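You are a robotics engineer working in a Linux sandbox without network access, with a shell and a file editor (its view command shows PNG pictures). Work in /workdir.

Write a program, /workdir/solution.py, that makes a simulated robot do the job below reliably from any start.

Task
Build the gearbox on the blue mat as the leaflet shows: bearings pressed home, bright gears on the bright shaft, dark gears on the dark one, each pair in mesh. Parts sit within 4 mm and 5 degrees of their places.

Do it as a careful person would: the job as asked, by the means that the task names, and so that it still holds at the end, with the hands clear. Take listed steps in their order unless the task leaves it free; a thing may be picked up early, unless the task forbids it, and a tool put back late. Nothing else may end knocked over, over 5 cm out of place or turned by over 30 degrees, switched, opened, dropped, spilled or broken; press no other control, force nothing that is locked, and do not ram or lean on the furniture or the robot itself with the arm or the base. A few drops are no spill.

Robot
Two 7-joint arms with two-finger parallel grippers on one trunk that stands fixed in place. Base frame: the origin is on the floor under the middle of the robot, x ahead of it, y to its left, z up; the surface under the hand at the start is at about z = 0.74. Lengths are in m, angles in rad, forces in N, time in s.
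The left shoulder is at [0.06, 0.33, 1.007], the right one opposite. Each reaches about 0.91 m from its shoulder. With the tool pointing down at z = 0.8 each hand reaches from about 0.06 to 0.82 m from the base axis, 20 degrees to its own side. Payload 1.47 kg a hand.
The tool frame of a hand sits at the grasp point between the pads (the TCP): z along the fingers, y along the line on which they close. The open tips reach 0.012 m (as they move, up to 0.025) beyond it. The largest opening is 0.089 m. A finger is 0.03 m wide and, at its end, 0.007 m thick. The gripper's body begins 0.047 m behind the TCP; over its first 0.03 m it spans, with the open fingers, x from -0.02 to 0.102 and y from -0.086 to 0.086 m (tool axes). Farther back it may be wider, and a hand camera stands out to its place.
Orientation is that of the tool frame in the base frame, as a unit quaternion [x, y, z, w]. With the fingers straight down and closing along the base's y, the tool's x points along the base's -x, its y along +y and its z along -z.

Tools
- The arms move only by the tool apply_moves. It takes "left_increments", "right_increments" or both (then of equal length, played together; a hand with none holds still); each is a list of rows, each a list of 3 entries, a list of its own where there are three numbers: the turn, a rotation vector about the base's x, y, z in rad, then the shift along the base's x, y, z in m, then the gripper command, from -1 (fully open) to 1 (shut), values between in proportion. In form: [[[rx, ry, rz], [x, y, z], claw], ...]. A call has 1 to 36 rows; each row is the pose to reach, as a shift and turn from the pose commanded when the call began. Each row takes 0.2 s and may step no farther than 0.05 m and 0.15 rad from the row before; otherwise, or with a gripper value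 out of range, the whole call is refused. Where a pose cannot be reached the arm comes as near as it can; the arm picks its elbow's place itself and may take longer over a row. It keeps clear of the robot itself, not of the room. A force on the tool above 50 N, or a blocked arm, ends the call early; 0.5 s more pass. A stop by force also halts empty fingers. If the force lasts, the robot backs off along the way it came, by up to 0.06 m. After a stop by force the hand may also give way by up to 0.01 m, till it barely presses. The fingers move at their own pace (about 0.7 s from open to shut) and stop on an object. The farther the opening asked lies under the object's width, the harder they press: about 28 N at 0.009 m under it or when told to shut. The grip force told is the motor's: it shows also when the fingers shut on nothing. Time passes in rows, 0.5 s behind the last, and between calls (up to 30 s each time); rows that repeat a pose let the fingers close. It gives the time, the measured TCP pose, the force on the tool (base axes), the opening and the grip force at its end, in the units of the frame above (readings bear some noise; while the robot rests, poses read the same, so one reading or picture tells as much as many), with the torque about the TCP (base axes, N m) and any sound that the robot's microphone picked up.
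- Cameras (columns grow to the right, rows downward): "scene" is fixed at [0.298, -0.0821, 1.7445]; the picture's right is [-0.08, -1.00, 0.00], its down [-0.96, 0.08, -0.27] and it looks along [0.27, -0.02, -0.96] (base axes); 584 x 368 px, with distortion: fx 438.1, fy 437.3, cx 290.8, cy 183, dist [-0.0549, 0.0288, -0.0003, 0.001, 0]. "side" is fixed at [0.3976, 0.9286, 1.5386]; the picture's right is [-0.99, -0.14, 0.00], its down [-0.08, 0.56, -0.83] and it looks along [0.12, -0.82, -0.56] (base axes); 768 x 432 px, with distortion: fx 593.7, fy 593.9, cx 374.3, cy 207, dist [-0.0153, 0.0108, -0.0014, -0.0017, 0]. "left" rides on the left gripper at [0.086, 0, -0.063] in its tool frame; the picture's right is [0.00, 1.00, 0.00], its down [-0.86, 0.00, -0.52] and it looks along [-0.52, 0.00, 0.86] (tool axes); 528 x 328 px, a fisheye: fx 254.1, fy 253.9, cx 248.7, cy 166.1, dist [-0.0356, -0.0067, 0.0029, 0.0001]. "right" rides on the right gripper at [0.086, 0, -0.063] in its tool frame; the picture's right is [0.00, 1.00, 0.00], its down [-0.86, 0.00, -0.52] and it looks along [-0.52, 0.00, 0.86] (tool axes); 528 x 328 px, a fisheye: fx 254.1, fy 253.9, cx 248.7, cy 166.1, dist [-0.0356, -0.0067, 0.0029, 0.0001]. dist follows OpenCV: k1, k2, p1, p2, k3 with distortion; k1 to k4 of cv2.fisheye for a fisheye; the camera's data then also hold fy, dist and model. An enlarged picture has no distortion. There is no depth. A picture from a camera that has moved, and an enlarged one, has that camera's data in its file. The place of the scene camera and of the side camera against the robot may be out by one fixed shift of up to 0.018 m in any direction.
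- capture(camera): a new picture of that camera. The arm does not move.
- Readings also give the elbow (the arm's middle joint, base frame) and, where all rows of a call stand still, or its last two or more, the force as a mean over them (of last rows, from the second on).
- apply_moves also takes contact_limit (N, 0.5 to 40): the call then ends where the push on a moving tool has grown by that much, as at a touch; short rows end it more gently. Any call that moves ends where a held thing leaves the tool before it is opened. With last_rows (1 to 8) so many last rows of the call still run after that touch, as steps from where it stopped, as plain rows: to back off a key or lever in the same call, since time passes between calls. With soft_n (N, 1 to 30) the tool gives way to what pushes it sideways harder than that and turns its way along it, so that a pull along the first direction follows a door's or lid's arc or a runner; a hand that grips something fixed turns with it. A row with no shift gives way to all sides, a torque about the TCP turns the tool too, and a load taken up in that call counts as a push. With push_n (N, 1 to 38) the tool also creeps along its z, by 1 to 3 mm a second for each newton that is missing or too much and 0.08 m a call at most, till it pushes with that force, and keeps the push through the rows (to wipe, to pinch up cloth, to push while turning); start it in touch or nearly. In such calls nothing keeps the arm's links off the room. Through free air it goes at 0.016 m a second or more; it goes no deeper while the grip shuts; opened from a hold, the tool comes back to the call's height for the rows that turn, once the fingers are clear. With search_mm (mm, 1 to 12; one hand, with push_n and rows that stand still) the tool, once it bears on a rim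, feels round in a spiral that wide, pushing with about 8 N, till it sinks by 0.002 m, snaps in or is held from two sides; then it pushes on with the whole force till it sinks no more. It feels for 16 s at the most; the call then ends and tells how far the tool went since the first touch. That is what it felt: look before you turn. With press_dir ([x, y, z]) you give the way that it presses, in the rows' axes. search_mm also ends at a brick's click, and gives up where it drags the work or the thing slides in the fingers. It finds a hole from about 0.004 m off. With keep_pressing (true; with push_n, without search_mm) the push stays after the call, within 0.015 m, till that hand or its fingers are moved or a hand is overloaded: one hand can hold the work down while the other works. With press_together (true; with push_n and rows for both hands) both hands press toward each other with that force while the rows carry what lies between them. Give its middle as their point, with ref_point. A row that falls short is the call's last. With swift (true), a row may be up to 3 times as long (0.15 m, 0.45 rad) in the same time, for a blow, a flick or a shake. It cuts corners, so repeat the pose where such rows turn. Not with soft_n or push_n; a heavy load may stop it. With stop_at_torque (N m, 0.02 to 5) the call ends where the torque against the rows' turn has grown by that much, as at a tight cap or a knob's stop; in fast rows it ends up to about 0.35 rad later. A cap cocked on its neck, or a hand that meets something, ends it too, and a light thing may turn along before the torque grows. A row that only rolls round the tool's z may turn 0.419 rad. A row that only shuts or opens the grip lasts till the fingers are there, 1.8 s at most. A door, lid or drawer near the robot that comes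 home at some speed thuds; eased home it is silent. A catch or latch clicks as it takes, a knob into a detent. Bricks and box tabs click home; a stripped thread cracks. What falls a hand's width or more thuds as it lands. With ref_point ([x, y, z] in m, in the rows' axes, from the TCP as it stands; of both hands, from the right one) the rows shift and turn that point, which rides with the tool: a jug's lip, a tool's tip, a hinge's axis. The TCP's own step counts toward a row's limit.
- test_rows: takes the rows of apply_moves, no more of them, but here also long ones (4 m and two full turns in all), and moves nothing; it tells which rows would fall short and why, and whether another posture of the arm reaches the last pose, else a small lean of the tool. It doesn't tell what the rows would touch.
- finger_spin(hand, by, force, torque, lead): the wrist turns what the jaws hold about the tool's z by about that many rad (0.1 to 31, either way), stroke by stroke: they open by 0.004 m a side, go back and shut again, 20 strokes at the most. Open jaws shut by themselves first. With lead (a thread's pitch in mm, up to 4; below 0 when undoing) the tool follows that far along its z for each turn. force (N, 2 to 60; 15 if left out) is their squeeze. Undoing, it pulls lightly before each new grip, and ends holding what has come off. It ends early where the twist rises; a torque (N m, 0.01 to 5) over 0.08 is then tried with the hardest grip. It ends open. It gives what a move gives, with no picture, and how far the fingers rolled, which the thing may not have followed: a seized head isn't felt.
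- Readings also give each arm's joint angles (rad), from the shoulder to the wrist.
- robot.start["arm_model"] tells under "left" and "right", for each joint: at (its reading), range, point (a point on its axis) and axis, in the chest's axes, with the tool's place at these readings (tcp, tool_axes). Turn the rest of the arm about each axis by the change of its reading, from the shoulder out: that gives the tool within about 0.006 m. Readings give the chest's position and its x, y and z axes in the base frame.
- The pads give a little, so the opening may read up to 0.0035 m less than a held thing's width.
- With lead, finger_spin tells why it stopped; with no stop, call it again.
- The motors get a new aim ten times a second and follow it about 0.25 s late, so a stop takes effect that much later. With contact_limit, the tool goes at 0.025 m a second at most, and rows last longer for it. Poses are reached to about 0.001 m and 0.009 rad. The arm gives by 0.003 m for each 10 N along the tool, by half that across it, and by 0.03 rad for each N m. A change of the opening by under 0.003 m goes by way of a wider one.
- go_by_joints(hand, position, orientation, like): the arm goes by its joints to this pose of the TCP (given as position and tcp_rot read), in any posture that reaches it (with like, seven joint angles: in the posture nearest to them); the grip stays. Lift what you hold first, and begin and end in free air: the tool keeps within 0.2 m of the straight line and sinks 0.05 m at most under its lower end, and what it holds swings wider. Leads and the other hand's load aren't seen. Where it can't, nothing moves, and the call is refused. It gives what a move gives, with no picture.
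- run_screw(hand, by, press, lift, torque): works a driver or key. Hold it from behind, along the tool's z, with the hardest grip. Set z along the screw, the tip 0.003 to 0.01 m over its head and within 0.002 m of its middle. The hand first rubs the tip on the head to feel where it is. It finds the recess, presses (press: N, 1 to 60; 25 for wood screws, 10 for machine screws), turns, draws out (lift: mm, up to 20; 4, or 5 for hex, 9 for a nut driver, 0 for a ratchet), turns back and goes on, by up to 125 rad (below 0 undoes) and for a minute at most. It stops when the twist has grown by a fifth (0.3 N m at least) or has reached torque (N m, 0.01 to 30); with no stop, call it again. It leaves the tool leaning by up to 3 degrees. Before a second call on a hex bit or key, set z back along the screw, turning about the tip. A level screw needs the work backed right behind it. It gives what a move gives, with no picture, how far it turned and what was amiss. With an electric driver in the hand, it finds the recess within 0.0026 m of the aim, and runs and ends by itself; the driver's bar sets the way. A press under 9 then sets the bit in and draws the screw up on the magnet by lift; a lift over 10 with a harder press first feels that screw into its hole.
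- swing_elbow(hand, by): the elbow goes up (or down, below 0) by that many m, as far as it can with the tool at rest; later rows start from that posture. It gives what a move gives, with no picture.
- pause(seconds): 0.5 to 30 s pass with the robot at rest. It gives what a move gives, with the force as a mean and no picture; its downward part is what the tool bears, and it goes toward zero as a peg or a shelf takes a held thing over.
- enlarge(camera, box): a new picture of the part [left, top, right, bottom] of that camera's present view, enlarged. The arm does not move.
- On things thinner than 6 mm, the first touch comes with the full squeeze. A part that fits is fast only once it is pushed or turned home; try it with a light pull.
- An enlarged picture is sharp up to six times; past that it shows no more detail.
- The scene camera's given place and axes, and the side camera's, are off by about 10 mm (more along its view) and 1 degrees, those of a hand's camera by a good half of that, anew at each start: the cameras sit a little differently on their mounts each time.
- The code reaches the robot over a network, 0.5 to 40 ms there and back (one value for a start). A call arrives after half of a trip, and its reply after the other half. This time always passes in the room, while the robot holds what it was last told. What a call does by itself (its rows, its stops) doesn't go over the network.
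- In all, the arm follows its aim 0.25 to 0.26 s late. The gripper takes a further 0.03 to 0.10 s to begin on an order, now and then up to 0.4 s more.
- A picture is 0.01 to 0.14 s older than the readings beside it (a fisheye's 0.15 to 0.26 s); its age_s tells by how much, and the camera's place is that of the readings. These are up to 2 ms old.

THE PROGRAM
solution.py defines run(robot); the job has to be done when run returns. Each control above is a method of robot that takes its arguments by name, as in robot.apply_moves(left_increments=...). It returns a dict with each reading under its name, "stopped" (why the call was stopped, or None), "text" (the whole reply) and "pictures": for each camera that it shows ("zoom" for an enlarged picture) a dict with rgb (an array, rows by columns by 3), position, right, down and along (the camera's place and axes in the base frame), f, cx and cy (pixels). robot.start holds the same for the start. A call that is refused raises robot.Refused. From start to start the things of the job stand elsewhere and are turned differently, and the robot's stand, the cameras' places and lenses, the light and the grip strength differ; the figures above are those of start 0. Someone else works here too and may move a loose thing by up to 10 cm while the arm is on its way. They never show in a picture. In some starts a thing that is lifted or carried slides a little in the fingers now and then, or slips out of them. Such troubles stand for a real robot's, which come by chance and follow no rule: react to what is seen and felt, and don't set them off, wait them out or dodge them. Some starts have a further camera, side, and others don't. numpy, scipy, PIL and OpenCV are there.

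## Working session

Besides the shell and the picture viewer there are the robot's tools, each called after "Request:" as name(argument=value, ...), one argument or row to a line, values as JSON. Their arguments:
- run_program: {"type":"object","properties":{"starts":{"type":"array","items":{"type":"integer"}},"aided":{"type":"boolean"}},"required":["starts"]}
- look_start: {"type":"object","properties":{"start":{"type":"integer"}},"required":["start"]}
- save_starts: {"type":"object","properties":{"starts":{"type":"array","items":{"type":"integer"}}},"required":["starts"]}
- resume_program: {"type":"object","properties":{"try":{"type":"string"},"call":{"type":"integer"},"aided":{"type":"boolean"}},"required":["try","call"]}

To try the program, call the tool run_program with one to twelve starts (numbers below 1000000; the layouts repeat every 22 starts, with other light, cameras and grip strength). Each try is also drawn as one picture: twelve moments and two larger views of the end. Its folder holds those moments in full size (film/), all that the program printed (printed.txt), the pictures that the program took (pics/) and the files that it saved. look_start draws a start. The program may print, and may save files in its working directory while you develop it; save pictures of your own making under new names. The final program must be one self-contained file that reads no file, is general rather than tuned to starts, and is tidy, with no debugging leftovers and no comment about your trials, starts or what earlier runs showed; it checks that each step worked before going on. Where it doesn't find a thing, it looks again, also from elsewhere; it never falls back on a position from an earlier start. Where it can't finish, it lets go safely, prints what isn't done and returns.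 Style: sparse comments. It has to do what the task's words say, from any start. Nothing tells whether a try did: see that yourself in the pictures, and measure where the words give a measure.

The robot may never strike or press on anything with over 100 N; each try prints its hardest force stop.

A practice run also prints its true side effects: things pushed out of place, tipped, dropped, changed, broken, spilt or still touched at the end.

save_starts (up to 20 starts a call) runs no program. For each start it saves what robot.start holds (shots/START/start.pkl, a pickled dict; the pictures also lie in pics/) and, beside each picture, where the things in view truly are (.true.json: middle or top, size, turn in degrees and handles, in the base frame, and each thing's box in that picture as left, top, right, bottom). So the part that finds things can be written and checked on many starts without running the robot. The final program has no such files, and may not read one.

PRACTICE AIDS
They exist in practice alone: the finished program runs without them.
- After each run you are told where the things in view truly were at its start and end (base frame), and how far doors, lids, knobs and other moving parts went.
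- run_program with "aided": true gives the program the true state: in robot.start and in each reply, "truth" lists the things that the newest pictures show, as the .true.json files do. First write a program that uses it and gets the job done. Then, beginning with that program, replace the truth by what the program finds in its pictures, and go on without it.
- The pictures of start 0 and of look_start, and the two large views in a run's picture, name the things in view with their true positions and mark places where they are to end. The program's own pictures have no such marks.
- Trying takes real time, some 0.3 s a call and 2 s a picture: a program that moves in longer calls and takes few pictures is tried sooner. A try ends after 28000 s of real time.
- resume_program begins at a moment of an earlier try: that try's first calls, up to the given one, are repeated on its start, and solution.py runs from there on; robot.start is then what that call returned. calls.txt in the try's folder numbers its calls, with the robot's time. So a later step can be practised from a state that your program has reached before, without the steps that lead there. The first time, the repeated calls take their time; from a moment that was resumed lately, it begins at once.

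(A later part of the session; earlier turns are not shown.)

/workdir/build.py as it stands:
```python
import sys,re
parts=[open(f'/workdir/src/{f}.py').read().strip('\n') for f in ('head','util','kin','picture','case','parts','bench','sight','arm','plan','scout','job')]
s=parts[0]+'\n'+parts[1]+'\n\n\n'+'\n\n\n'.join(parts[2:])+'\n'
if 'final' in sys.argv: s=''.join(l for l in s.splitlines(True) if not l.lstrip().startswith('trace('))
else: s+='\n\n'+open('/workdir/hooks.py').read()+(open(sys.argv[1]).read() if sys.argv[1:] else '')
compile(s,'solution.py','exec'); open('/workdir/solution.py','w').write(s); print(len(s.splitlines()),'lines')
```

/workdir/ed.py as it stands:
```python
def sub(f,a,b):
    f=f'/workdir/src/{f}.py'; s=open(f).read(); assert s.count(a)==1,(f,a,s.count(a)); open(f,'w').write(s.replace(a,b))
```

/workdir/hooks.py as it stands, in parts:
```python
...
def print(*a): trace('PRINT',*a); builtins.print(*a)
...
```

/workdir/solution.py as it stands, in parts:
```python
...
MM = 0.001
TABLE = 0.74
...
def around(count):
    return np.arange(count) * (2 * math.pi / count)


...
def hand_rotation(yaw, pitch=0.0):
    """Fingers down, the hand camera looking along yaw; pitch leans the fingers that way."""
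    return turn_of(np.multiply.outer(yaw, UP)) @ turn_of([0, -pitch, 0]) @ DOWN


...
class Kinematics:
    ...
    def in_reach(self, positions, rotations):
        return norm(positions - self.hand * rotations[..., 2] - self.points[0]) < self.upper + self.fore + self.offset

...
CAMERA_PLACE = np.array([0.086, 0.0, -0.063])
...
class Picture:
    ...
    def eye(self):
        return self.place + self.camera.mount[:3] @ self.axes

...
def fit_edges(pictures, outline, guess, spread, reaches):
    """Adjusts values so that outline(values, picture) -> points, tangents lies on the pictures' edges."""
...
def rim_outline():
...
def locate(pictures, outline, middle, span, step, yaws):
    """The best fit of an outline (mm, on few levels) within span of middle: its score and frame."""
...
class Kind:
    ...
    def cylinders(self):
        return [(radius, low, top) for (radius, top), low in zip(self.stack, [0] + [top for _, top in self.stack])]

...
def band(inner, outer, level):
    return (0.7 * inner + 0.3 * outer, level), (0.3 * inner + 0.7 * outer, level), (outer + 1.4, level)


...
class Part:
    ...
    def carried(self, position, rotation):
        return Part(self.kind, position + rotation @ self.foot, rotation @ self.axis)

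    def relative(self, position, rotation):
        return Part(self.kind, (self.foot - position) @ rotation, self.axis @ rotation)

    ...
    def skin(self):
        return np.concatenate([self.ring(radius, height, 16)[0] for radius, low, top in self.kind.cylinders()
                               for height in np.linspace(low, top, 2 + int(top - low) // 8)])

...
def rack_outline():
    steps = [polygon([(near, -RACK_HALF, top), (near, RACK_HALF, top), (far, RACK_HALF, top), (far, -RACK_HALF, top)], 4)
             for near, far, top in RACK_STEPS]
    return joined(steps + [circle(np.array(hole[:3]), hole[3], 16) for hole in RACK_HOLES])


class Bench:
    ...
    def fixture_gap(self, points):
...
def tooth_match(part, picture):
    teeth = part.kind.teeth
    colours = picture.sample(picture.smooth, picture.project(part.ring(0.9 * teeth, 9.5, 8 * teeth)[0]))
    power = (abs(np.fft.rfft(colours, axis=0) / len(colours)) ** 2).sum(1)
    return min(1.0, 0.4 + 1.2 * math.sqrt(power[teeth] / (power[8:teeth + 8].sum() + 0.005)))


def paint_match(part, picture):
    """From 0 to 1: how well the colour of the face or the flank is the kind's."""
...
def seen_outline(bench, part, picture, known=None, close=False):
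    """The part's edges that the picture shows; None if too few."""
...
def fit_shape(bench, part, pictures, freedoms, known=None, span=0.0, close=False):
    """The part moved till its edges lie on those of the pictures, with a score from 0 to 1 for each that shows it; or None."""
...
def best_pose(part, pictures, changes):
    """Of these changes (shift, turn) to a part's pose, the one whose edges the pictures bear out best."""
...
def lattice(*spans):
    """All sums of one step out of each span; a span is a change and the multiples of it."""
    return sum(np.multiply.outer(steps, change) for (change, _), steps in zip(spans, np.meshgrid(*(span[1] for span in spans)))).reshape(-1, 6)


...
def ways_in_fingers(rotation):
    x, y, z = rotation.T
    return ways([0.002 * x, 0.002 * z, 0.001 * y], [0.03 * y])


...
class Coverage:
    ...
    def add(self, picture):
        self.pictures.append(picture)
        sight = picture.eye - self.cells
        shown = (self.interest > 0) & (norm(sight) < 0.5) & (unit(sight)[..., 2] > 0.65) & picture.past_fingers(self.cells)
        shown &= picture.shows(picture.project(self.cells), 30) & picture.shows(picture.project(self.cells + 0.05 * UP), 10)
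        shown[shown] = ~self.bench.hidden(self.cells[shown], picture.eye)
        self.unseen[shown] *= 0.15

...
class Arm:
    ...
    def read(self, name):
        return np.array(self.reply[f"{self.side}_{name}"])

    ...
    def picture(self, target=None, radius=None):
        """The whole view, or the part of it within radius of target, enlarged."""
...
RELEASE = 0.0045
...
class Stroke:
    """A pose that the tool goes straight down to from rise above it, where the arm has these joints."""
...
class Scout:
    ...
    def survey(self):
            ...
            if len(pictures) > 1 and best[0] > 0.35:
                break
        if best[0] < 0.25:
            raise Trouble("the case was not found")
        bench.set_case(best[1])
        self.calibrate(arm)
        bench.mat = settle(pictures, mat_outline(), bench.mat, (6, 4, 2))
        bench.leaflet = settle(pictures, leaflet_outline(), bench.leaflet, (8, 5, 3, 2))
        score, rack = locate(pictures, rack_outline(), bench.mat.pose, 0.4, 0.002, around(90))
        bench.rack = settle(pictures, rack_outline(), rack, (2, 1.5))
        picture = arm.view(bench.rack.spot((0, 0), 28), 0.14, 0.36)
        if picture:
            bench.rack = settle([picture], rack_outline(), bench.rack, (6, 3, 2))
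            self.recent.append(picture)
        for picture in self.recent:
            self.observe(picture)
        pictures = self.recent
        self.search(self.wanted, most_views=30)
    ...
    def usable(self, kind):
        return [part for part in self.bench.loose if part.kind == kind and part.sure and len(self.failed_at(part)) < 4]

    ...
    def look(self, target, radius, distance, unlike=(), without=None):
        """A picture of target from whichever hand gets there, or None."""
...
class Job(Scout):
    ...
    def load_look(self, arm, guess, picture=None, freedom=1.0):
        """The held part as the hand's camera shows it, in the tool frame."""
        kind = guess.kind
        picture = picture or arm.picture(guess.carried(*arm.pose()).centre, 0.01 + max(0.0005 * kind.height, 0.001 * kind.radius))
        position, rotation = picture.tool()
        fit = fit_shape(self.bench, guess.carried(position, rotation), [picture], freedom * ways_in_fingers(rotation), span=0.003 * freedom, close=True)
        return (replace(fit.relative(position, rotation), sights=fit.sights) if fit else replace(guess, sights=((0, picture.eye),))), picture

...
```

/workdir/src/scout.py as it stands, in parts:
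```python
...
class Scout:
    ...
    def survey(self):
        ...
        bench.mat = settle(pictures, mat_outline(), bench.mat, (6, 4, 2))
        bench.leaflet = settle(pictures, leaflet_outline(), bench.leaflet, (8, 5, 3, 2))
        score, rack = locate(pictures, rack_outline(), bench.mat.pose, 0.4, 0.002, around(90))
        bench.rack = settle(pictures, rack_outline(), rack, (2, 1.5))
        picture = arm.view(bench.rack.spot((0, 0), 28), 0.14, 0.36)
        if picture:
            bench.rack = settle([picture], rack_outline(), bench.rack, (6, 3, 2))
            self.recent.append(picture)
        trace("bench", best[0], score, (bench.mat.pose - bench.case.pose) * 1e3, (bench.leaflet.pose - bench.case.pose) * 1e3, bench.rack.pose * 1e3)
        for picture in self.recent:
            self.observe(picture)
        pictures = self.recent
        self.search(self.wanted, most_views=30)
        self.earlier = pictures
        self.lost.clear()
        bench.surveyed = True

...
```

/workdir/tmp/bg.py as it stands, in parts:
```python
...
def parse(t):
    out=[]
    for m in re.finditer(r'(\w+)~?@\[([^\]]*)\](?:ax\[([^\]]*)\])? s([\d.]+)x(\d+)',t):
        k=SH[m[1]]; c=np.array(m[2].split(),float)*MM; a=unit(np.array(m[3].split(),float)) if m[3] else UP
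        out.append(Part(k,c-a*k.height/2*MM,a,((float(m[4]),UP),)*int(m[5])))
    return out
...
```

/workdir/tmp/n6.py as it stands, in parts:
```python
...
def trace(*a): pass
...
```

```bash
cd /workdir && cat src/case.py; sed -n 75,200p src/parts.py; cat src/bench.py
```

```text
# The case in mm: origin on the table under the bright shaft, the dark shaft toward -y.
RIM, FLOOR, UNDERSIDE = 54, 38, 17
BRIGHT_SEAT, DARK_SEAT, DRUM_HOLE, SPINDLE_HOLE = (0, 0), (0, -39.74), (50.1, -15.05), (27.4, -78.9)
DOWEL_HOLES = ((-41.08, 24.11), (55.2, -100.47))
BOLT_HOLES = ((33.03, 108.24), (-20.99, 108.22), (55.09, 66.21), (-43.06, 66.21), (66.15, 14.12), (78.22, -50.08),
              (12.06, -112.47), (-32.1, -82.28), (-51.21, -28.07))
RIM_HOLES = [(*hole, 5.05) for hole in DOWEL_HOLES] + [(*hole, 2.84) for hole in BOLT_HOLES]
CRANK = (5.9, 68.3)
CHAMBER = np.array([(*BRIGHT_SEAT, 26.5), (*DARK_SEAT, 42), (*SPINDLE_HOLE, 28), (*DRUM_HOLE, 23)])
CLAMPS = (72.6, -62.4)


class Frame:
    """Something that stands on the table; pose is its x, y, z and yaw. Its own places are in mm."""

    def __init__(self, pose):
        self.pose = np.array(pose)
        self.turn = turn_of(self.pose[3] * UP)

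    def spot(self, place, height=0):
        return self.pose[:3] + self.turn @ [*place, height] * MM

    def lay(self, points, tangents):
        return self.pose[:3] + points @ self.turn.T * MM, tangents @ self.turn.T

    def local(self, points):
        return np.moveaxis((points - self.pose[:3]) @ self.turn / MM, -1, 0)


def rim_holes():
    return [circle(np.array([x, y, RIM]), radius, 24) for x, y, radius in RIM_HOLES]


def chamber_corners(grown=0.0):
    outward = heading(around(360))
    widest = CHAMBER[(outward[:, :2] @ CHAMBER[:, :2].T + CHAMBER[:, 2]).argmax(1)]
    return widest[:, :2] + (widest[:, 2:] + grown) * outward[:, :2]


def rim_outline():
    corners = np.concatenate([chamber_corners(), chamber_corners()[:1]])
    length = np.concatenate([[0], np.cumsum(norm(np.diff(corners, axis=0)))])
    stops = np.linspace(0, length[-1], 160, endpoint=False)
    wall = np.stack([*(np.interp(stops, length, column) for column in corners.T), np.full(160, RIM)], 1)
    crank = circle(np.array([*CRANK, RIM]), 38.7, 100)
    return joined([(wall, unit(np.roll(wall, -1, 0) - np.roll(wall, 1, 0))), crank, *rim_holes()])


class CaseShape:
    """Distances in plan (mm) to the case's walls, its body, the clamps' bolts and their bars."""
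    HALF, STEP = 190, 0.5

    def __init__(self):
        x, y, _ = np.moveaxis(square_grid(0, self.HALF, self.STEP), -1, 0)

        def disc(place, radius):
            return np.hypot(x - place[0], y - place[1]) < radius

        def inside(corners):
            cells = np.round((corners[:, ::-1] + self.HALF) / self.STEP * 16).astype(np.int32)
            return cv2.fillPoly(np.zeros(x.shape, np.uint8), [cells], 1, shift=4) > 0

        body = inside(chamber_corners(6.5)) | disc(CRANK, 45.3) | ((abs(x - 5.7) < 30.5) & (abs(y - 100) < 18.5))
        body |= np.any([disc(hole, 7.3) for hole in BOLT_HOLES] + [disc(hole, 10.4) for hole in DOWEL_HOLES], 0)
        body = self.signed(self.signed(body) < 10) < -10
        bars = np.any([(abs(x - 10) < 84) & (abs(y - at) < 17.5) for at in CLAMPS], 0)
        bolts = np.any([disc((end, at), 9.5) for at in CLAMPS for end in (-62, 85.5)], 0)
        layers = body & ~inside(chamber_corners()) & ~disc(CRANK, 38.7), body, bolts, bars
        self.distances = np.dstack([self.signed(layer) for layer in layers]).astype(np.float32)
        self.tops, self.bottoms = np.array([RIM, FLOOR, 27, UNDERSIDE]), np.array([UNDERSIDE, UNDERSIDE, 0, -9])

    def signed(self, mask):
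        return (ndimage.distance_transform_edt(~mask) - ndimage.distance_transform_edt(mask) + mask - 0.5) * self.STEP

    def at(self, x, y):
        last = len(self.distances) - 1
        return self.distances[tuple(np.clip(np.round((v + self.HALF) / self.STEP), 0, last).astype(int) for v in (x, y))]


def locate(pictures, outline, middle, span, step, yaws):
    """The best fit of an outline (mm, on few levels) within span of middle: its score and frame."""
    points, tangents = outline
    cells, best = square_grid(middle[:3], span, step), (-1, None)
    fields = {level: cv2.GaussianBlur(sum(each.plan_edges(cells + level * MM * UP) for each in pictures), (0, 0), 1.0)
              for level in set(points[:, 2])}
    for yaw in yaws:
        turn, score = turn_of(yaw * UP), 0
        for level, field in fields.items():
            on = points[:, 2] == level
            score = score + match(field, points[on] @ turn.T * MM, tangents[on] @ turn.T, step) * on.mean()
        cell = np.unravel_index(score.argmax(), score.shape)
        if score[cell] > best[0]:
            best = score[cell], Frame([*cells[cell], yaw])
    return best


def settle(pictures, outline, frame, reaches):
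    """The frame moved and turned on the table till its outline lies on the pictures' edges."""
    def moved(change):
        return Frame(frame.pose + np.insert(change, 2, 0))

    return moved(fit_edges(pictures, lambda change, _: moved(change).lay(*outline), np.zeros(3), np.array([0.02, 0.02, 0.1]), reaches))


def hole_pixel(picture, points, tangents):
    shifts = square_grid(0, 0.004, 0.0004).reshape(-1, 1, 3)
    guess = shifts[picture.edge_support(points + shifts, tangents).mean(1).argmax(), 0]
    outward = unit(points - points.mean(0))
    x, y, _ = fit_edges([picture], lambda v, _: (points + v * [1, 1, 0] + v[2] * outward, tangents), guess, np.full(3, 0.003), (3, 2))
    pixel = picture.project(points.mean(0) + [x, y, 0])
    return pixel if picture.shows(pixel, 16) else pixel * np.nan


def calibrate(pictures, case):
    """Fits a hand camera's mount to pictures of the rim's holes. Gives the case, and how many holes fit in each."""
    camera, poses = pictures[0].camera, [(picture.place, picture.axes) for picture in pictures]
    guess = np.concatenate([np.zeros(6), case.pose, np.zeros(6 * len(pictures))])
    spread = np.array([0.006] * 3 + [0.012] * 3 + [0.02, 0.02, 0.001, 0.1] + ([0.0003] * 3 + [0.001] * 3) * len(pictures))
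    centres = np.array([(x, y, RIM) for x, y, _ in RIM_HOLES])
    sights = []
    for picture in pictures:
        seen = locate([picture], rim_outline(), case.pose, 0.16, 0.001, case.pose[3] + np.arange(-0.07, 0.08, 0.02))[1]
        sights.append([hole_pixel(picture, *seen.lay(*hole)) for hole in rim_holes()])

    def gaps(values):
        camera.mount = values[:6]
        for picture, (place, axes), error in zip(pictures, poses, values[10:].reshape(-1, 6)):
            picture.place, picture.axes = place + error[:3], axes @ turn_of(error[3:])
        points = Frame(values[6:10]).lay(centres, centres)[0]
        return np.array([picture.project(points) for picture in pictures]) - sights

    def misfit(values, scale):
        return np.concatenate([softened(np.nan_to_num(gaps(values)).ravel() / scale), (values - guess) / spread])

    values = guess
    for scale in (20, 2, 0.25):
        values = least_squares(misfit, values, x_scale=spread, args=[scale]).x
    case = Frame(values[6:10])
    floor = case.lay(*circle(np.array([35, -48, FLOOR]), 12))[0]
    camera.grey = np.median(np.concatenate([each.sample(each.smooth, each.project(floor)) for each in pictures]), 0)
    return case, (norm(gaps(values)) < 0.7).sum(1)
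def slab_gap(*beyond):
    """Distance to a solid, from how far a point lies beyond each of its square-set faces."""
    return np.sqrt(sum(np.maximum(v, 0) ** 2 for v in beyond)) + np.minimum(functools.reduce(np.maximum, beyond), 0)


@dataclass(eq=False)
class Part:
    kind: Kind
    foot: np.ndarray
    axis: np.ndarray
    sights: tuple = ()

    @property
    def score(self):
        return np.mean([score for score, _ in self.sights])

    @property
    def sure(self):
        enough = 1 if not self.kind.slender and self.score > 0.45 else 2
        return not self.upright or (len(self.sights) >= enough and self.score > 0.33)

    @property
    def upright(self):
        return self.axis[2] > 0.8

    @property
    def centre(self):
        return self.at(self.kind.height / 2)

    def at(self, height):
        return self.foot + height * MM * self.axis

    def moved(self, shift, turn=(0, 0, 0)):
        axis = turn_of(turn) @ self.axis
        return replace(self, foot=self.centre + shift - axis * self.kind.height / 2 * MM, axis=axis)

    def carried(self, position, rotation):
        return Part(self.kind, position + rotation @ self.foot, rotation @ self.axis)

    def relative(self, position, rotation):
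        return Part(self.kind, (self.foot - position) @ rotation, self.axis @ rotation)

    def differs(self, other):
        return norm(self.centre - other.centre) > 0.0015 or norm(self.axis - other.axis) > (0.02 if self.kind.long else 0.04)

    def gap(self, points):
        offset = (points - self.foot) / MM
        along = offset @ self.axis
        out = np.sqrt(np.maximum((offset ** 2).sum(-1) - along ** 2, 0))
        gaps = [slab_gap(out - radius, abs(along - (low + top) / 2) - (top - low) / 2) for radius, low, top in self.kind.cylinders()]
        return np.min(gaps, 0) * MM

    def ring(self, radius, height, count=32):
        axes, (points, tangents) = frame_of(self.axis).T, circle(height * UP, radius, count)
        return self.foot + points @ axes * MM, tangents @ axes

    def balls(self):
        if not self.kind.slender:
            rim = self.ring(self.kind.radius - 5, self.kind.height / 2, 12)[0]
            return np.column_stack([rim, np.full(12, self.kind.height / 2 * MM)])
        return np.array([(*self.at(height), radius * MM) for radius, low, top in self.kind.cylinders()
                         for height in np.arange(low + min(radius, (top - low) / 2), top, radius)])

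    def flipped(self):
        return replace(self, foot=self.at(self.kind.height), axis=-self.axis)

    def skin(self):
        return np.concatenate([self.ring(radius, height, 16)[0] for radius, low, top in self.kind.cylinders()
                               for height in np.linspace(low, top, 2 + int(top - low) // 8)])

    def outline(self, eye, close=False):
        """Its edges' points, tangents and sides as in edge_pattern; also for a batch of poses."""
        points, tangents, sides = edge_pattern(self.kind, close)
        across = unit(np.cross(self.axis, eye - self.centre + 1e-6))
        axes = np.stack(np.broadcast_arrays(np.cross(across, self.axis), across, self.axis), -2)
        points = self.foot[..., None, :] + points @ axes * MM
        angles = np.arccos(np.clip((unit(eye - points) * self.axis[..., None, :]).sum(-1), -1, 1))
        return points, tangents @ axes, sides[np.round(angles / SIGHT_STEP).astype(int), np.arange(sides.shape[1])]


@functools.lru_cache(maxsize=None)
def edge_pattern(kind, close):
    """A kind's edges, x toward the eye; and at each angle of sight the side (0 to 3) of its image that each bounds, -1 if hidden."""
    marks = [(*mark, 0) for mark in kind.marks] + [(*mark, 0 if close else 0.77) for mark in kind.details]
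    marks += [(radius, kind.height - height, 0.77) for radius, height, _ in marks if not kind.long]
    pieces = [(*circle(height * UP, radius), np.full(32, least)) for radius, height, least in marks]
    for (radius, low, top), side in itertools.product(kind.cylinders(), (-1, 1)):
        count = int(top - low) // (2 if kind.long else 1)
        least = np.resize([0.1, 0.6, 0.35, 0.85] if kind.slender else [0.77], count)
        pieces.append((*segment([0, side * radius, low], [0, side * radius, top], count), least))
    points, tangents, least = joined(pieces)
    sides, solid, offsets = [], Part(kind, np.zeros(3), UP), points - kind.height / 2 * UP
    for angle in np.arange(0, math.pi + SIGHT_STEP / 2, SIGHT_STEP):
        sight, upward = np.array([math.sin(angle), 0, math.cos(angle)]), np.array([-math.cos(angle), 0, math.sin(angle)])
        shown = solid.gap((points[:, None] + np.arange(2, 90, 3)[:, None] * sight) * MM).min(1) > -0.0004
        shown &= (math.sin(min(angle, math.pi / 2)) >= least) & ((abs(tangents @ sight) < 0.78) | (tangents[:, 2] > 0.5))
        sides.append(np.where(shown, np.where(abs(tangents @ upward) > abs(tangents[:, 1]), offsets[:, 1] > 0, 2 + (offsets @ upward > 0)), -1))
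    return points, tangents, np.array(sides)
MAT_HALF, MAT_FROM_CASE = (260, 375), (106, -5.5)
LEAFLET_HALF, LEAFLET_TOP, LEAFLET_FROM_CASE = 210, (148, 257), (173, 1.5)
RACK_HALF, RACK_STEPS = 95, ((-40, 0, 10), (0, 43, 25))
RACK_HOLES = [(21.5, y, 25, 6.5) for y in (-70.5, -20.5, 24.5, 70)] + [(-22.5, y, 10, 5.7) for y in (-0.5, 48.5)]
NEIGHBOURS = ((-205, 20, 403, 22), (-205, 20, 425, 55), (-260, 260, 590, 130), (50, 260, 470, 280))  # left of the mat: x, x, y, top
RAY_STOPS = np.concatenate([np.arange(2, 130, 4), np.arange(130, 260, 15)]) * MM


def sight_lines(points, eye):
    way = (eye - points)[..., None, :]
    return points[..., None, :] + way * np.minimum(RAY_STOPS / norm(way), 1)[..., None]


def mat_outline():
    return polygon([(a * MAT_HALF[0], b * MAT_HALF[1], 0) for a, b in ((-1, -1), (-1, 1), (1, 1), (1, -1))], 10)


def leaflet_outline():
    back, top = LEAFLET_TOP
    return polygon([(0, -LEAFLET_HALF, 3), (0, LEAFLET_HALF, 3), (back, LEAFLET_HALF, top), (back, -LEAFLET_HALF, top)], 6)


def rack_outline():
    steps = [polygon([(near, -RACK_HALF, top), (near, RACK_HALF, top), (far, RACK_HALF, top), (far, -RACK_HALF, top)], 4)
             for near, far, top in RACK_STEPS]
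    return joined(steps + [circle(np.array(hole[:3]), hole[3], 16) for hole in RACK_HOLES])


class Bench:
    """What stands on the table, as far as it is known."""

    def __init__(self):
        self.shape = CaseShape()
        self.case = self.mat = self.leaflet = self.rack = None
        self.loose, self.fitted = [], []
        self.surveyed = False
        self.lifts = [0.0]  # how much higher the case has looked from close by

    def set_case(self, case):
        self.case = case
        self.mat, self.leaflet = (Frame([*case.spot(place), case.pose[3]]) for place in (MAT_FROM_CASE, LEAFLET_FROM_CASE))

    def room_gap(self, points, board=500):
        x, y, z = self.mat.local(points)
        gaps = [MAT_HALF[0] + 13 - x, y + MAT_HALF[1] + 13]
        gaps += [slab_gap(np.maximum(near - x, x - far), edge - y, z - top) for near, far, edge, top in NEIGHBOURS]
        x, y, z = self.leaflet.local(points)
        back, top = LEAFLET_TOP
        face = (z * back - (x + 3) * top) / math.hypot(back, top)
        return np.min([*gaps, slab_gap(np.max([face, -face - board, z - top - 5], 0), abs(y) - LEAFLET_HALF - 2)], 0) * MM

    def fixture_gap(self, points):
        x, y, z = self.case.local(points)
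        gaps = slab_gap(self.shape.at(x, y), np.maximum(z[..., None] - self.shape.tops, self.shape.bottoms - z[..., None])).min(-1)
        if self.rack:
            x, y, z = self.rack.local(points)
            for near, far, top in RACK_STEPS:
                gaps = np.minimum(gaps, slab_gap(np.maximum(near - x, x - far), abs(y) - RACK_HALF, z - top))
        return gaps * MM

    def footing_gap(self, points, without=None):
        """Distance from each point to the table or the nearest fixture or part, exact up to 0.06."""
        gaps = np.minimum(points[..., 2] - self.case.pose[2], 0.12)
        low = points[..., 2] < TABLE + 0.2
        near = points[low]
        if len(near):
            least, (first, last) = self.fixture_gap(near), (near.min(0), near.max(0))
            for part in self.loose + self.fitted:
                if part is not without and norm(part.centre - np.clip(part.centre, first, last)) < 0.12:
                    close = abs(near - part.centre).max(1) < 0.12
                    least[close] = np.minimum(least[close], part.gap(near[close]))
            gaps[low] = np.minimum(gaps[low], least)
        return gaps

    def solid_gap(self, points, without=None, board=10):
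        """As footing_gap, also to the walls and the leaflet, whose thickness is board."""
        return np.minimum(self.footing_gap(points, without), self.room_gap(points, board))

    def gap(self, points, without=None):
        """As solid_gap, but keeping out from behind the leaflet, and high over what has not been looked at."""
        x, y, z = np.moveaxis(points, -1, 0)
        if self.case is None:
            return np.min([z - TABLE - 0.12, y + 0.47, np.maximum(0.73 - x, z - TABLE - 0.28)], 0)
        return np.minimum(self.solid_gap(points, without, 500), 0.12 if self.surveyed else z - TABLE - 0.11)

    def hidden(self, points, eye, without=None):
        return (self.solid_gap(sight_lines(points, eye), without) < -0.0004).any(-1)

    def support(self, points):
        """Height (mm) of the level that a loose part would stand on at each place; nan where none could."""
        x, y, _ = self.case.local(points)
        inside = self.shape.at(x, y) < -2
        height = np.where(inside[..., :3].any(-1), np.nan, inside[..., 3] * UNDERSIDE)
        if self.rack:
            x, y, _ = self.rack.local(points)
            for near, _, top in RACK_STEPS:
                height[(near + 3 < x) & (x < RACK_STEPS[1][1] - 3) & (abs(y) < RACK_HALF - 3)] = top
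        height[self.room_gap(points * [1, 1, 0] + (TABLE + 0.008) * UP) < 0] = np.nan
        return height

    def rack_places(self, kind):
        return [Part(kind, self.rack.spot((x, y), top - 20), UP) for x, y, top, _ in RACK_HOLES if top > 20 and self.rack]

    def in_case(self, points):
        return self.shape.at(*self.case.local(points)[:2])[..., 1] <= 0

    def skyline(self, point):
        """The top of what stands in the case, for a point in it; else of the table."""
        if not self.in_case(point):
            return self.case.pose[2]
        return max([self.case.spot((0, 0), RIM)[2]] + [part.at(part.kind.height)[2] for part in self.fitted])

    def free_spot(self, radius, near):
        """Where there is room in front of the case, on the side of near."""
        middle = self.case.spot((-115, np.clip(self.case.local(near)[1], -120, 130)))
        cells = square_grid(middle, 0.16, 0.01).reshape(-1, 3)
        cells = cells[(self.mat.local(cells)[0] > -MAT_HALF[0] - 50) & (self.support(cells) == 0)]
        room = np.min([self.fixture_gap(cells + 0.008 * UP)] + [part.gap(cells + 0.008 * UP) for part in self.loose], 0)
        return cells[(np.minimum(room - radius, 0.04) - 0.12 * norm(cells - middle)).argmax()]

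    def rests(self, part):
        """Ways to put a part down for a better hold, each with its cost. Let go at a tilt, it settles by itself."""
        kind = part.kind
        rests = [(1.5 * kind.long, Part(kind, self.free_spot(kind.radius * MM, part.centre), UP))]
        spot = self.free_spot(max(kind.radius, kind.height / 2) * MM, part.centre)
        tilts = [(0.15, 3 if kind.long else 0.6), (0.6, 7), (1.1, 6), (kind.lying_tilt, 2)] if kind.slender else [(0.35, 1), (0.7, 1.5), (1.0, 2)]
        for (tilt, cost), way in itertools.product(tilts, heading(around(12))):
            axis = math.sin(tilt) * way + math.cos(tilt) * UP
            rest = Part(kind, spot + kind.ride(tilt) * UP - axis * kind.height / 2 * MM, axis)
            rests.append((cost + (tilt > 1.5) * norm(way - heading(-2.6)), rest))
        return rests
```

```bash
cd /workdir && for f in src/*.py; do awk -v f=$f 'length>140 && $1 !~ /^trace\(/ {print f":"NR": "$0}' $f; done; cat > tmp/unused.py <<'E'
import ast,re,collections
s=open('/workdir/solution.py').read(); t=ast.parse(s)
words=collections.Counter(re.findall(r'[A-Za-z_]\w*',s))
for n in ast.walk(t):
    if isinstance(n,(ast.FunctionDef,ast.ClassDef)) and words[n.name]<2 and not n.name.startswith('__') and n.name!='run': print('unused def',n.name)
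    if isinstance(n,ast.FunctionDef):
        st=set(); ld=set()
        for m in ast.walk(n):
            if isinstance(m,ast.Name): (st if isinstance(m.ctx,ast.Store) else ld).add(m.id)
            if isinstance(m,ast.arg): st.add(m.arg)
        for v in st-ld-{'_','self'}: print('unused local',n.name,v)
for n in t.body:
    if isinstance(n,ast.Assign):
        for m in ast.walk(n):
            if isinstance(m,ast.Name) and isinstance(m.ctx,ast.Store) and words[m.id]<2: print('unused const',m.id)
    if isinstance(n,(ast.Import,ast.ImportFrom)):
        for a in n.names:
            if words[a.asname or a.name]<2: print('unused import',a.name)
at=collections.defaultdict(set)
for n in ast.walk(t):
    if isinstance(n,ast.Attribute): at[n.attr].add(type(n.ctx).__name__)
print('attrs never read',[k for k,v in at.items() if 'Load' not in v])
E
python tmp/unused.py
```

```text
src/arm.py:163:         ways = [([share], (0, -share * climb)) for share in (0.8, 0.65, 0.5, 0.35) if self.held is not None and climb > 0.03] + [([], (0, 0))]
src/arm.py:164:         ways += itertools.product(([0.5], [0], [1], [0, 1], [0, 0.5, 1]), ((0, 0.06), (0.05, 0.08), (0.03, 0.15), (0.15, 0.1), (0.25, 0.15)))
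src/arm.py:225:             lens = Picture(dict(self.lens, position=self.position + self.rotation @ CAMERA_PLACE, right=right, down=down, along=along), self.camera)
src/bench.py:126:         tilts = [(0.15, 3 if kind.long else 0.6), (0.6, 7), (1.1, 6), (kind.lying_tilt, 2)] if kind.slender else [(0.35, 1), (0.7, 1.5), (1.0, 2)]
src/job.py:20: PECKS = ((0, 0), (0, 0), (1, 0), (-1, 0), (0, 0.5), (0, -0.5), (1, 0.5), (-1, -0.5), (2, 0), (-2, 0), (0, 0), (1, -0.5), (-1, 0.5), (0, 1), (0, -1), (3, 0), (-3, 0))
src/job.py:64:         fit = fit_shape(self.bench, guess.carried(position, rotation), [picture], freedom * ways_in_fingers(rotation), span=0.003 * freedom, close=True)
src/job.py:65:         return (replace(fit.relative(position, rotation), sights=fit.sights) if fit else replace(guess, sights=((0, picture.eye),))), picture
src/parts.py:39:         return max(radius * math.sin(tilt) + (self.height / 2 - end) * math.cos(tilt) for radius, *ends in self.cylinders() for end in ends) * MM
src/parts.py:57: BEARING = Kind("bearing", ((14, 10),), ((11.75, 9.3), (8.1, 9.6), (13.8, 9.7), (6.1, 9.4)), "seal", band(8.2, 11.75, 9.3), ((14, 4.5), (14, 5.5)))
src/parts.py:58: COLLAR = Kind("collar", ((11, 9),), ((11, 8.3), (6.6, 8.3)), "gold", band(6.6, 11, 9), ((11, 2.5), (11, 4.5)), details=((10.35, 9), (7.3, 9)))
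src/parts.py:171:         sides.append(np.where(shown, np.where(abs(tangents @ upward) > abs(tangents[:, 1]), offsets[:, 1] > 0, 2 + (offsets @ upward > 0)), -1))
src/picture.py:60:             clear &= (x > 0.016) | (z > 0.028) | (((out < 0) | (out > np.interp(z, [-0.05, -0.015, 0.01], [0.05, 0.019, 0.012]))) & (z > -0.04))
src/plan.py:44:     for (rank, (radius, bite)), pitch, shift in itertools.product(enumerate(kind.holds), (0, 0.12, 0.25, 0.4, 0.55, 0.7), (0, 4, -4, 8, -8, 11, -11)):
src/plan.py:47:             yield 0.3 * rank + 0.006 * shift ** 2 + 3 * max(pitch - 0.3, 0) * (not kind.slender), 2 * radius * MM, in_hand(kind, sign * pitch, pad, bite)
src/plan.py:55:     for pitch, depth, corner in itertools.product((0.55, 0.7, 0.85, 1.0, 1.2, 1.57), depths, np.arange(top + 9, low, -6 if kind.long else -3)):
src/plan.py:115:     poses = [(cost, target, rotation) for cost, target in targets if cost < limit for rotation in hand_rotations(target.axis, pitch_of(held), 0.01)]
src/plan.py:132:     return Stroke(cost, positions[index], rotations[index], joints, rise, width + RELEASE, held, targets[index], heights[options[index].argmin()])
src/scout.py:61:                 best = max(best, locate(pictures[-1:], rim_outline(), np.array([0.62, -0.1, TABLE]), 0.4, 0.002, around(90)), key=lambda fit: fit[0])
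src/scout.py:112:         arms = (self.right, self.left) if self.right.kinematics.in_reach(target, hand_rotation(around(16), 0.6)).any() else (self.left, self.right)
src/scout.py:124:         return self.look(part.at(part.kind.height * (0.6 if part.kind.long else 1) + 1), 0.095, 0.23 + 0.0004 * part.kind.height, unlike, part)
src/scout.py:190:             fresh = [entry for entry in suspects if entry[0].kind in kinds and not any(done and clashes(entry[0], other) for other, done in suspects)]
src/scout.py:219:             part = min(self.usable(kind), key=lambda each: norm(each.foot - near) - each.score / 2 + len(self.failed_at(each)) - each.upright)
src/sight.py:91:     amounts = fit_edges(pictures, outline, np.zeros(len(freedoms)), np.ones(len(freedoms)), [max(1.5, width * scale) for width in widths + (0.0003,) * close])
src/sight.py:106:         paint = np.mean([paint_match(part, each) * (tooth_match(part, each) if part.kind.teeth and part.upright else 1) for each in showing])
src/sight.py:168:             if (rivals or seen_outline(bench, part, picture) is not None) and (part.kind.long or bench.fixture_gap(part.skin()).min() > -0.004):
src/sight.py:206:         offsets = np.clip(np.round(points[..., :2] / distance / pixel).astype(int), -pad, pad) @ [maps.shape[2], 1] + channels * maps[0].size
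src/sight.py:238:     return sum(np.multiply.outer(steps, change) for (change, _), steps in zip(spans, np.meshgrid(*(span[1] for span in spans)))).reshape(-1, 6)
src/sight.py:244:     part = best_pose(guess, pictures, lattice((depth, np.arange(-0.03, 0.031, 0.003)), (slope, np.arange(-1.7, 1.71, 0.1 if kind.long else 0.2))))
unused local survey score
attrs never read []
```

```bash
cd /workdir && python - <<'E'
from ed import sub
sub('arm','''        ways = [([share], (0, -share * climb)) for share in (0.8, 0.65, 0.5, 0.35) if self.held is not None and climb > 0.03] + [([], (0, 0))]
        ways += itertools.product(([0.5], [0], [1], [0, 1], [0, 0.5, 1]), ((0, 0.06), (0.05, 0.08), (0.03, 0.15), (0.15, 0.1), (0.25, 0.15)))
''','''        low_ways = [([share], (0, -share * climb)) for share in (0.8, 0.65, 0.5, 0.35) if self.held is not None and climb > 0.03]
        detours = (0, 0.06), (0.05, 0.08), (0.03, 0.15), (0.15, 0.1), (0.25, 0.15)
        ways = [*low_ways, ([], (0, 0)), *itertools.product(([0.5], [0], [1], [0, 1], [0, 0.5, 1]), detours)]
''')
sub('arm','''            lens = Picture(dict(self.lens, position=self.position + self.rotation @ CAMERA_PLACE, right=right, down=down, along=along), self.camera)
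''','''            place = self.position + self.rotation @ CAMERA_PLACE
            lens = Picture(dict(self.lens, position=place, right=right, down=down, along=along), self.camera)
''')
sub('bench','''        tilts = [(0.15, 3 if kind.long else 0.6), (0.6, 7), (1.1, 6), (kind.lying_tilt, 2)] if kind.slender else [(0.35, 1), (0.7, 1.5), (1.0, 2)]
''','''        tilts = [(0.35, 1), (0.7, 1.5), (1.0, 2)]
        if kind.slender:
            tilts = [(0.15, 3 if kind.long else 0.6), (0.6, 7), (1.1, 6), (kind.lying_tilt, 2)]
''')
sub('job','''(2, 0), (-2, 0), (0, 0), (1, -0.5)''','''(2, 0), (-2, 0),
         (0, 0), (1, -0.5)''')
sub('job','''        """The held part as the hand's camera shows it, in the tool frame."""''','''        """The held part as the hand's camera shows it, in the tool frame; with no freedom, the guess is only scored."""''')
sub('job','''        fit = fit_shape(self.bench, guess.carried(position, rotation), [picture], freedom * ways_in_fingers(rotation), span=0.003 * freedom, close=True)
        return (replace(fit.relative(position, rotation), sights=fit.sights) if fit else replace(guess, sights=((0, picture.eye),))), picture
''','''        freedoms = freedom * ways_in_fingers(rotation)
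        fit = fit_shape(self.bench, guess.carried(position, rotation), [picture], freedoms, span=0.003 * freedom, close=True)
        if fit is None:
            return replace(guess, sights=((0, picture.eye),)), picture
        return replace(fit.relative(position, rotation), sights=fit.sights), picture
''')
sub('parts','''        return max(radius * math.sin(tilt) + (self.height / 2 - end) * math.cos(tilt) for radius, *ends in self.cylinders() for end in ends) * MM
''','''        return max(radius * math.sin(tilt) + (self.height / 2 - end) * math.cos(tilt)
                   for radius, *ends in self.cylinders() for end in ends) * MM
''')
sub('parts','''band(8.2, 11.75, 9.3), ((14, 4.5)''','''band(8.2, 11.75, 9.3),
               ((14, 4.5)''')
sub('parts','''((11, 2.5), (11, 4.5)), details''','''((11, 2.5), (11, 4.5)),
              details''')
sub('parts','''        sides.append(np.where(shown, np.where(abs(tangents @ upward) > abs(tangents[:, 1]), offsets[:, 1] > 0, 2 + (offsets @ upward > 0)), -1))
''','''        side = np.where(abs(tangents @ upward) > abs(tangents[:, 1]), offsets[:, 1] > 0, 2 + (offsets @ upward > 0))
        sides.append(np.where(shown, side, -1))
''')
sub('picture','''            clear &= (x > 0.016) | (z > 0.028) | (((out < 0) | (out > np.interp(z, [-0.05, -0.015, 0.01], [0.05, 0.019, 0.012]))) & (z > -0.04))
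''','''            beside = (out < 0) | (out > np.interp(z, [-0.05, -0.015, 0.01], [0.05, 0.019, 0.012]))
            clear &= (x > 0.016) | (z > 0.028) | (beside & (z > -0.04))
''')
sub('plan','''    for (rank, (radius, bite)), pitch, shift in itertools.product(enumerate(kind.holds), (0, 0.12, 0.25, 0.4, 0.55, 0.7), (0, 4, -4, 8, -8, 11, -11)):
''','''    pitches, shifts = (0, 0.12, 0.25, 0.4, 0.55, 0.7), (0, 4, -4, 8, -8, 11, -11)
    for (rank, (radius, bite)), pitch, shift in itertools.product(enumerate(kind.holds), pitches, shifts):
        cost = 0.3 * rank + 0.006 * shift ** 2 + 3 * max(pitch - 0.3, 0) * (not kind.slender)
''')
sub('plan','''            yield 0.3 * rank + 0.006 * shift ** 2 + 3 * max(pitch - 0.3, 0) * (not kind.slender), 2 * radius''','''            yield cost, 2 * radius''')
sub('plan','''    for pitch, depth, corner in itertools.product((0.55, 0.7, 0.85, 1.0, 1.2, 1.57), depths, np.arange(top + 9, low, -6 if kind.long else -3)):
''','''    corners = np.arange(top + 9, low, -6 if kind.long else -3)
    for pitch, depth, corner in itertools.product((0.55, 0.7, 0.85, 1.0, 1.2, 1.57), depths, corners):
''')
sub('plan','''for cost, target in targets if cost < limit for rotation in''','''for cost, target in targets if cost < limit
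             for rotation in''')
sub('plan','''    return Stroke(cost, positions[index], rotations[index], joints, rise, width + RELEASE, held, targets[index], heights[options[index].argmin()])
''','''    drop = heights[options[index].argmin()]
    return Stroke(cost, positions[index], rotations[index], joints, rise, width + RELEASE, held, targets[index], drop)
''')
sub('scout','''                best = max(best, locate(pictures[-1:], rim_outline(), np.array([0.62, -0.1, TABLE]), 0.4, 0.002, around(90)), key=lambda fit: fit[0])
''','''                found = locate(pictures[-1:], rim_outline(), np.array([0.62, -0.1, TABLE]), 0.4, 0.002, around(90))
                best = max(best, found, key=lambda fit: fit[0])
''')
sub('scout','''        arms = (self.right, self.left) if self.right.kinematics.in_reach(target, hand_rotation(around(16), 0.6)).any() else (self.left, self.right)
''','''        near_right = self.right.kinematics.in_reach(target, hand_rotation(around(16), 0.6)).any()
        arms = (self.right, self.left) if near_right else (self.left, self.right)
''')
sub('scout','''        return self.look(part.at(part.kind.height * (0.6 if part.kind.long else 1) + 1), 0.095, 0.23 + 0.0004 * part.kind.height, unlike, part)
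''','''        target = part.at(part.kind.height * (0.6 if part.kind.long else 1) + 1)
        return self.look(target, 0.095, 0.23 + 0.0004 * part.kind.height, unlike, part)
''')
sub('scout','''entry[0].kind in kinds and not any(done''','''entry[0].kind in kinds
                     and not any(done''')
sub('scout','''part = min(self.usable(kind), key=lambda each''','''part = min(self.usable(kind),
                       key=lambda each''')
sub('scout','''        score, rack = locate(pictures, rack_outline(), bench.mat.pose, 0.4, 0.002, around(90))
''','''        _, rack = locate(pictures, rack_outline(), bench.mat.pose, 0.4, 0.002, around(90))
''')
sub('scout','trace("bench", best[0], score,','trace("bench", best[0], _,')
sub('sight','''    amounts = fit_edges(pictures, outline, np.zeros(len(freedoms)), np.ones(len(freedoms)), [max(1.5, width * scale) for width in widths + (0.0003,) * close])
''','''    reaches = [max(1.5, width * scale) for width in widths + (0.0003,) * close]
    amounts = fit_edges(pictures, outline, np.zeros(len(freedoms)), np.ones(len(freedoms)), reaches)
''')
sub('sight','''        paint = np.mean([paint_match(part, each) * (tooth_match(part, each) if part.kind.teeth and part.upright else 1) for each in showing])
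''','''        toothed = part.kind.teeth and part.upright
        paint = np.mean([paint_match(part, each) * (tooth_match(part, each) if toothed else 1) for each in showing])
''')
sub('sight','''            if (rivals or seen_outline(bench, part, picture) is not None) and (part.kind.long or bench.fixture_gap(part.skin()).min() > -0.004):
''','''            has_room = part.kind.long or bench.fixture_gap(part.skin()).min() > -0.004
            if has_room and (rivals or seen_outline(bench, part, picture) is not None):
''')
sub('sight','''        offsets = np.clip(np.round(points[..., :2] / distance / pixel).astype(int), -pad, pad) @ [maps.shape[2], 1] + channels * maps[0].size
''','''        steps = np.clip(np.round(points[..., :2] / distance / pixel).astype(int), -pad, pad)
        offsets = steps @ [maps.shape[2], 1] + channels * maps[0].size
''')
sub('sight','''    return sum(np.multiply.outer(steps, change) for (change, _), steps in zip(spans, np.meshgrid(*(span[1] for span in spans)))).reshape(-1, 6)
''','''    changes, multiples = zip(*spans)
    return sum(np.multiply.outer(steps, change) for change, steps in zip(changes, np.meshgrid(*multiples))).reshape(-1, 6)
''')
sub('sight','''    part = best_pose(guess, pictures, lattice((depth, np.arange(-0.03, 0.031, 0.003)), (slope, np.arange(-1.7, 1.71, 0.1 if kind.long else 0.2))))
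''','''    depths, slopes = np.arange(-0.03, 0.031, 0.003), np.arange(-1.7, 1.71, 0.1 if kind.long else 0.2)
    part = best_pose(guess, pictures, lattice((depth, depths), (slope, slopes)))
''')
E
python build.py final && python tmp/unused.py; awk 'length>140' solution.py | wc -l; timeout 60 python -c "import solution; print('ok', solution.lattice((solution.np.eye(6)[0],[1,2]),(solution.np.eye(6)[1],[3,4,5])).shape)"
```

```text
2306 lines
attrs never read []
0
ok (6, 6)
```

```bash
cd /workdir && cp solution.py final_0845.py && python build.py && cat tmp/sum.py
```

```text
2394 lines
import sys,re,glob
for d in sorted(sum([glob.glob(f'/workdir/runs/{a}*') for a in sys.argv[1:]],[])):
    L=open(d+'/log.txt').read().splitlines(); print('==',d.split('/')[-1],L[-1][:70]); step='survey'; ev=[]; out=[]
    def flush():
        global ev
        n=ev.count('L'); e=[x for x in ev if x!='L']
        if n>1: e.append(f'lowered x{n}')
        if e: out.append(f"{step}: "+', '.join(f"{x}"+(f" x{e.count(x)}" if e.count(x)>1 else '') for x in dict.fromkeys(e)))
        ev=[]
    for l in L:
        m=re.match(r'(\d+)s #(\d+) p(\d+) +(.*)',l)
        if not m: continue
        p,t=m[3],m[4]; w=t.split()
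        if w[0]=='STEP': flush(); step=f"[p{p}] "+t[5:].replace('bright','b').replace('dark','d').replace(' gear','')
        elif w[0]=='lowered': ev.append('L')
        elif w[0]=='PRINT': ev.append('"'+t[6:].split(': ')[-1][:45]+'"') if 'is built' not in t else 0
        elif w[0]=='EXC': ev.append(t[-300:])
        elif w[0] in('examined','combed','twisted','replanned','slipped','short','refused','search','nudge','nudged'): ev.append(w[0])
        elif w[0]=='pressed' and 'bearing' not in step: ev.append('pressed')
        elif w[0]=='>' and 'heard' in t and not ('snap' in t and 'bearing' in step): ev.append(t[t.index('heard'):][:30].strip("']"))
        elif w[0]=='truth': 
            v=[float(x) for x in re.search(r'\[(.*)\]',t)[1].split()]
            if max(map(abs,v))>3: ev.append('TRUTH off')
        elif w[0]=='hover':
            s=re.search(r's(\d\.\d+)x\d+ \[(.*)\]',t)
            if not s or float(s[1])<0.42 or max(abs(float(x)) for x in s[2].split())>1.6: ev.append(f'hover p{p} '+(f'{s[1]} {s[2].split()[:2]}' if s else 'None'))
        elif w[0]=='held' and float(re.search(r'look (\S+)',t)[1])<0.4: ev.append(f'look p{p} '+re.search(r'look (\S+)',t)[1])
        elif w[0]=='above':
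            s=re.search(r's(\d\.\d+)x\d+ \[(.*)\]',t)
            if not s or float(s[1])<0.42 or ('bearing' not in step and abs(float(s[2].split()[2]))>1.6): ev.append(f'above p{p} '+(f'{s[1]} {s[2].split()[2]}' if s else 'None'))
        elif w[0]=='plan' and len(w)>3:
            c=re.search(r'(left|right) c(\S+)',t)
            if c and (c[1]=='left' or float(c[2])>2.2): ev.append(c[1]+' c'+c[2])
    flush(); print('  '+'\n  '.join(o for o in out if not re.fullmatch(r'.*: left c\S+',o)))
```

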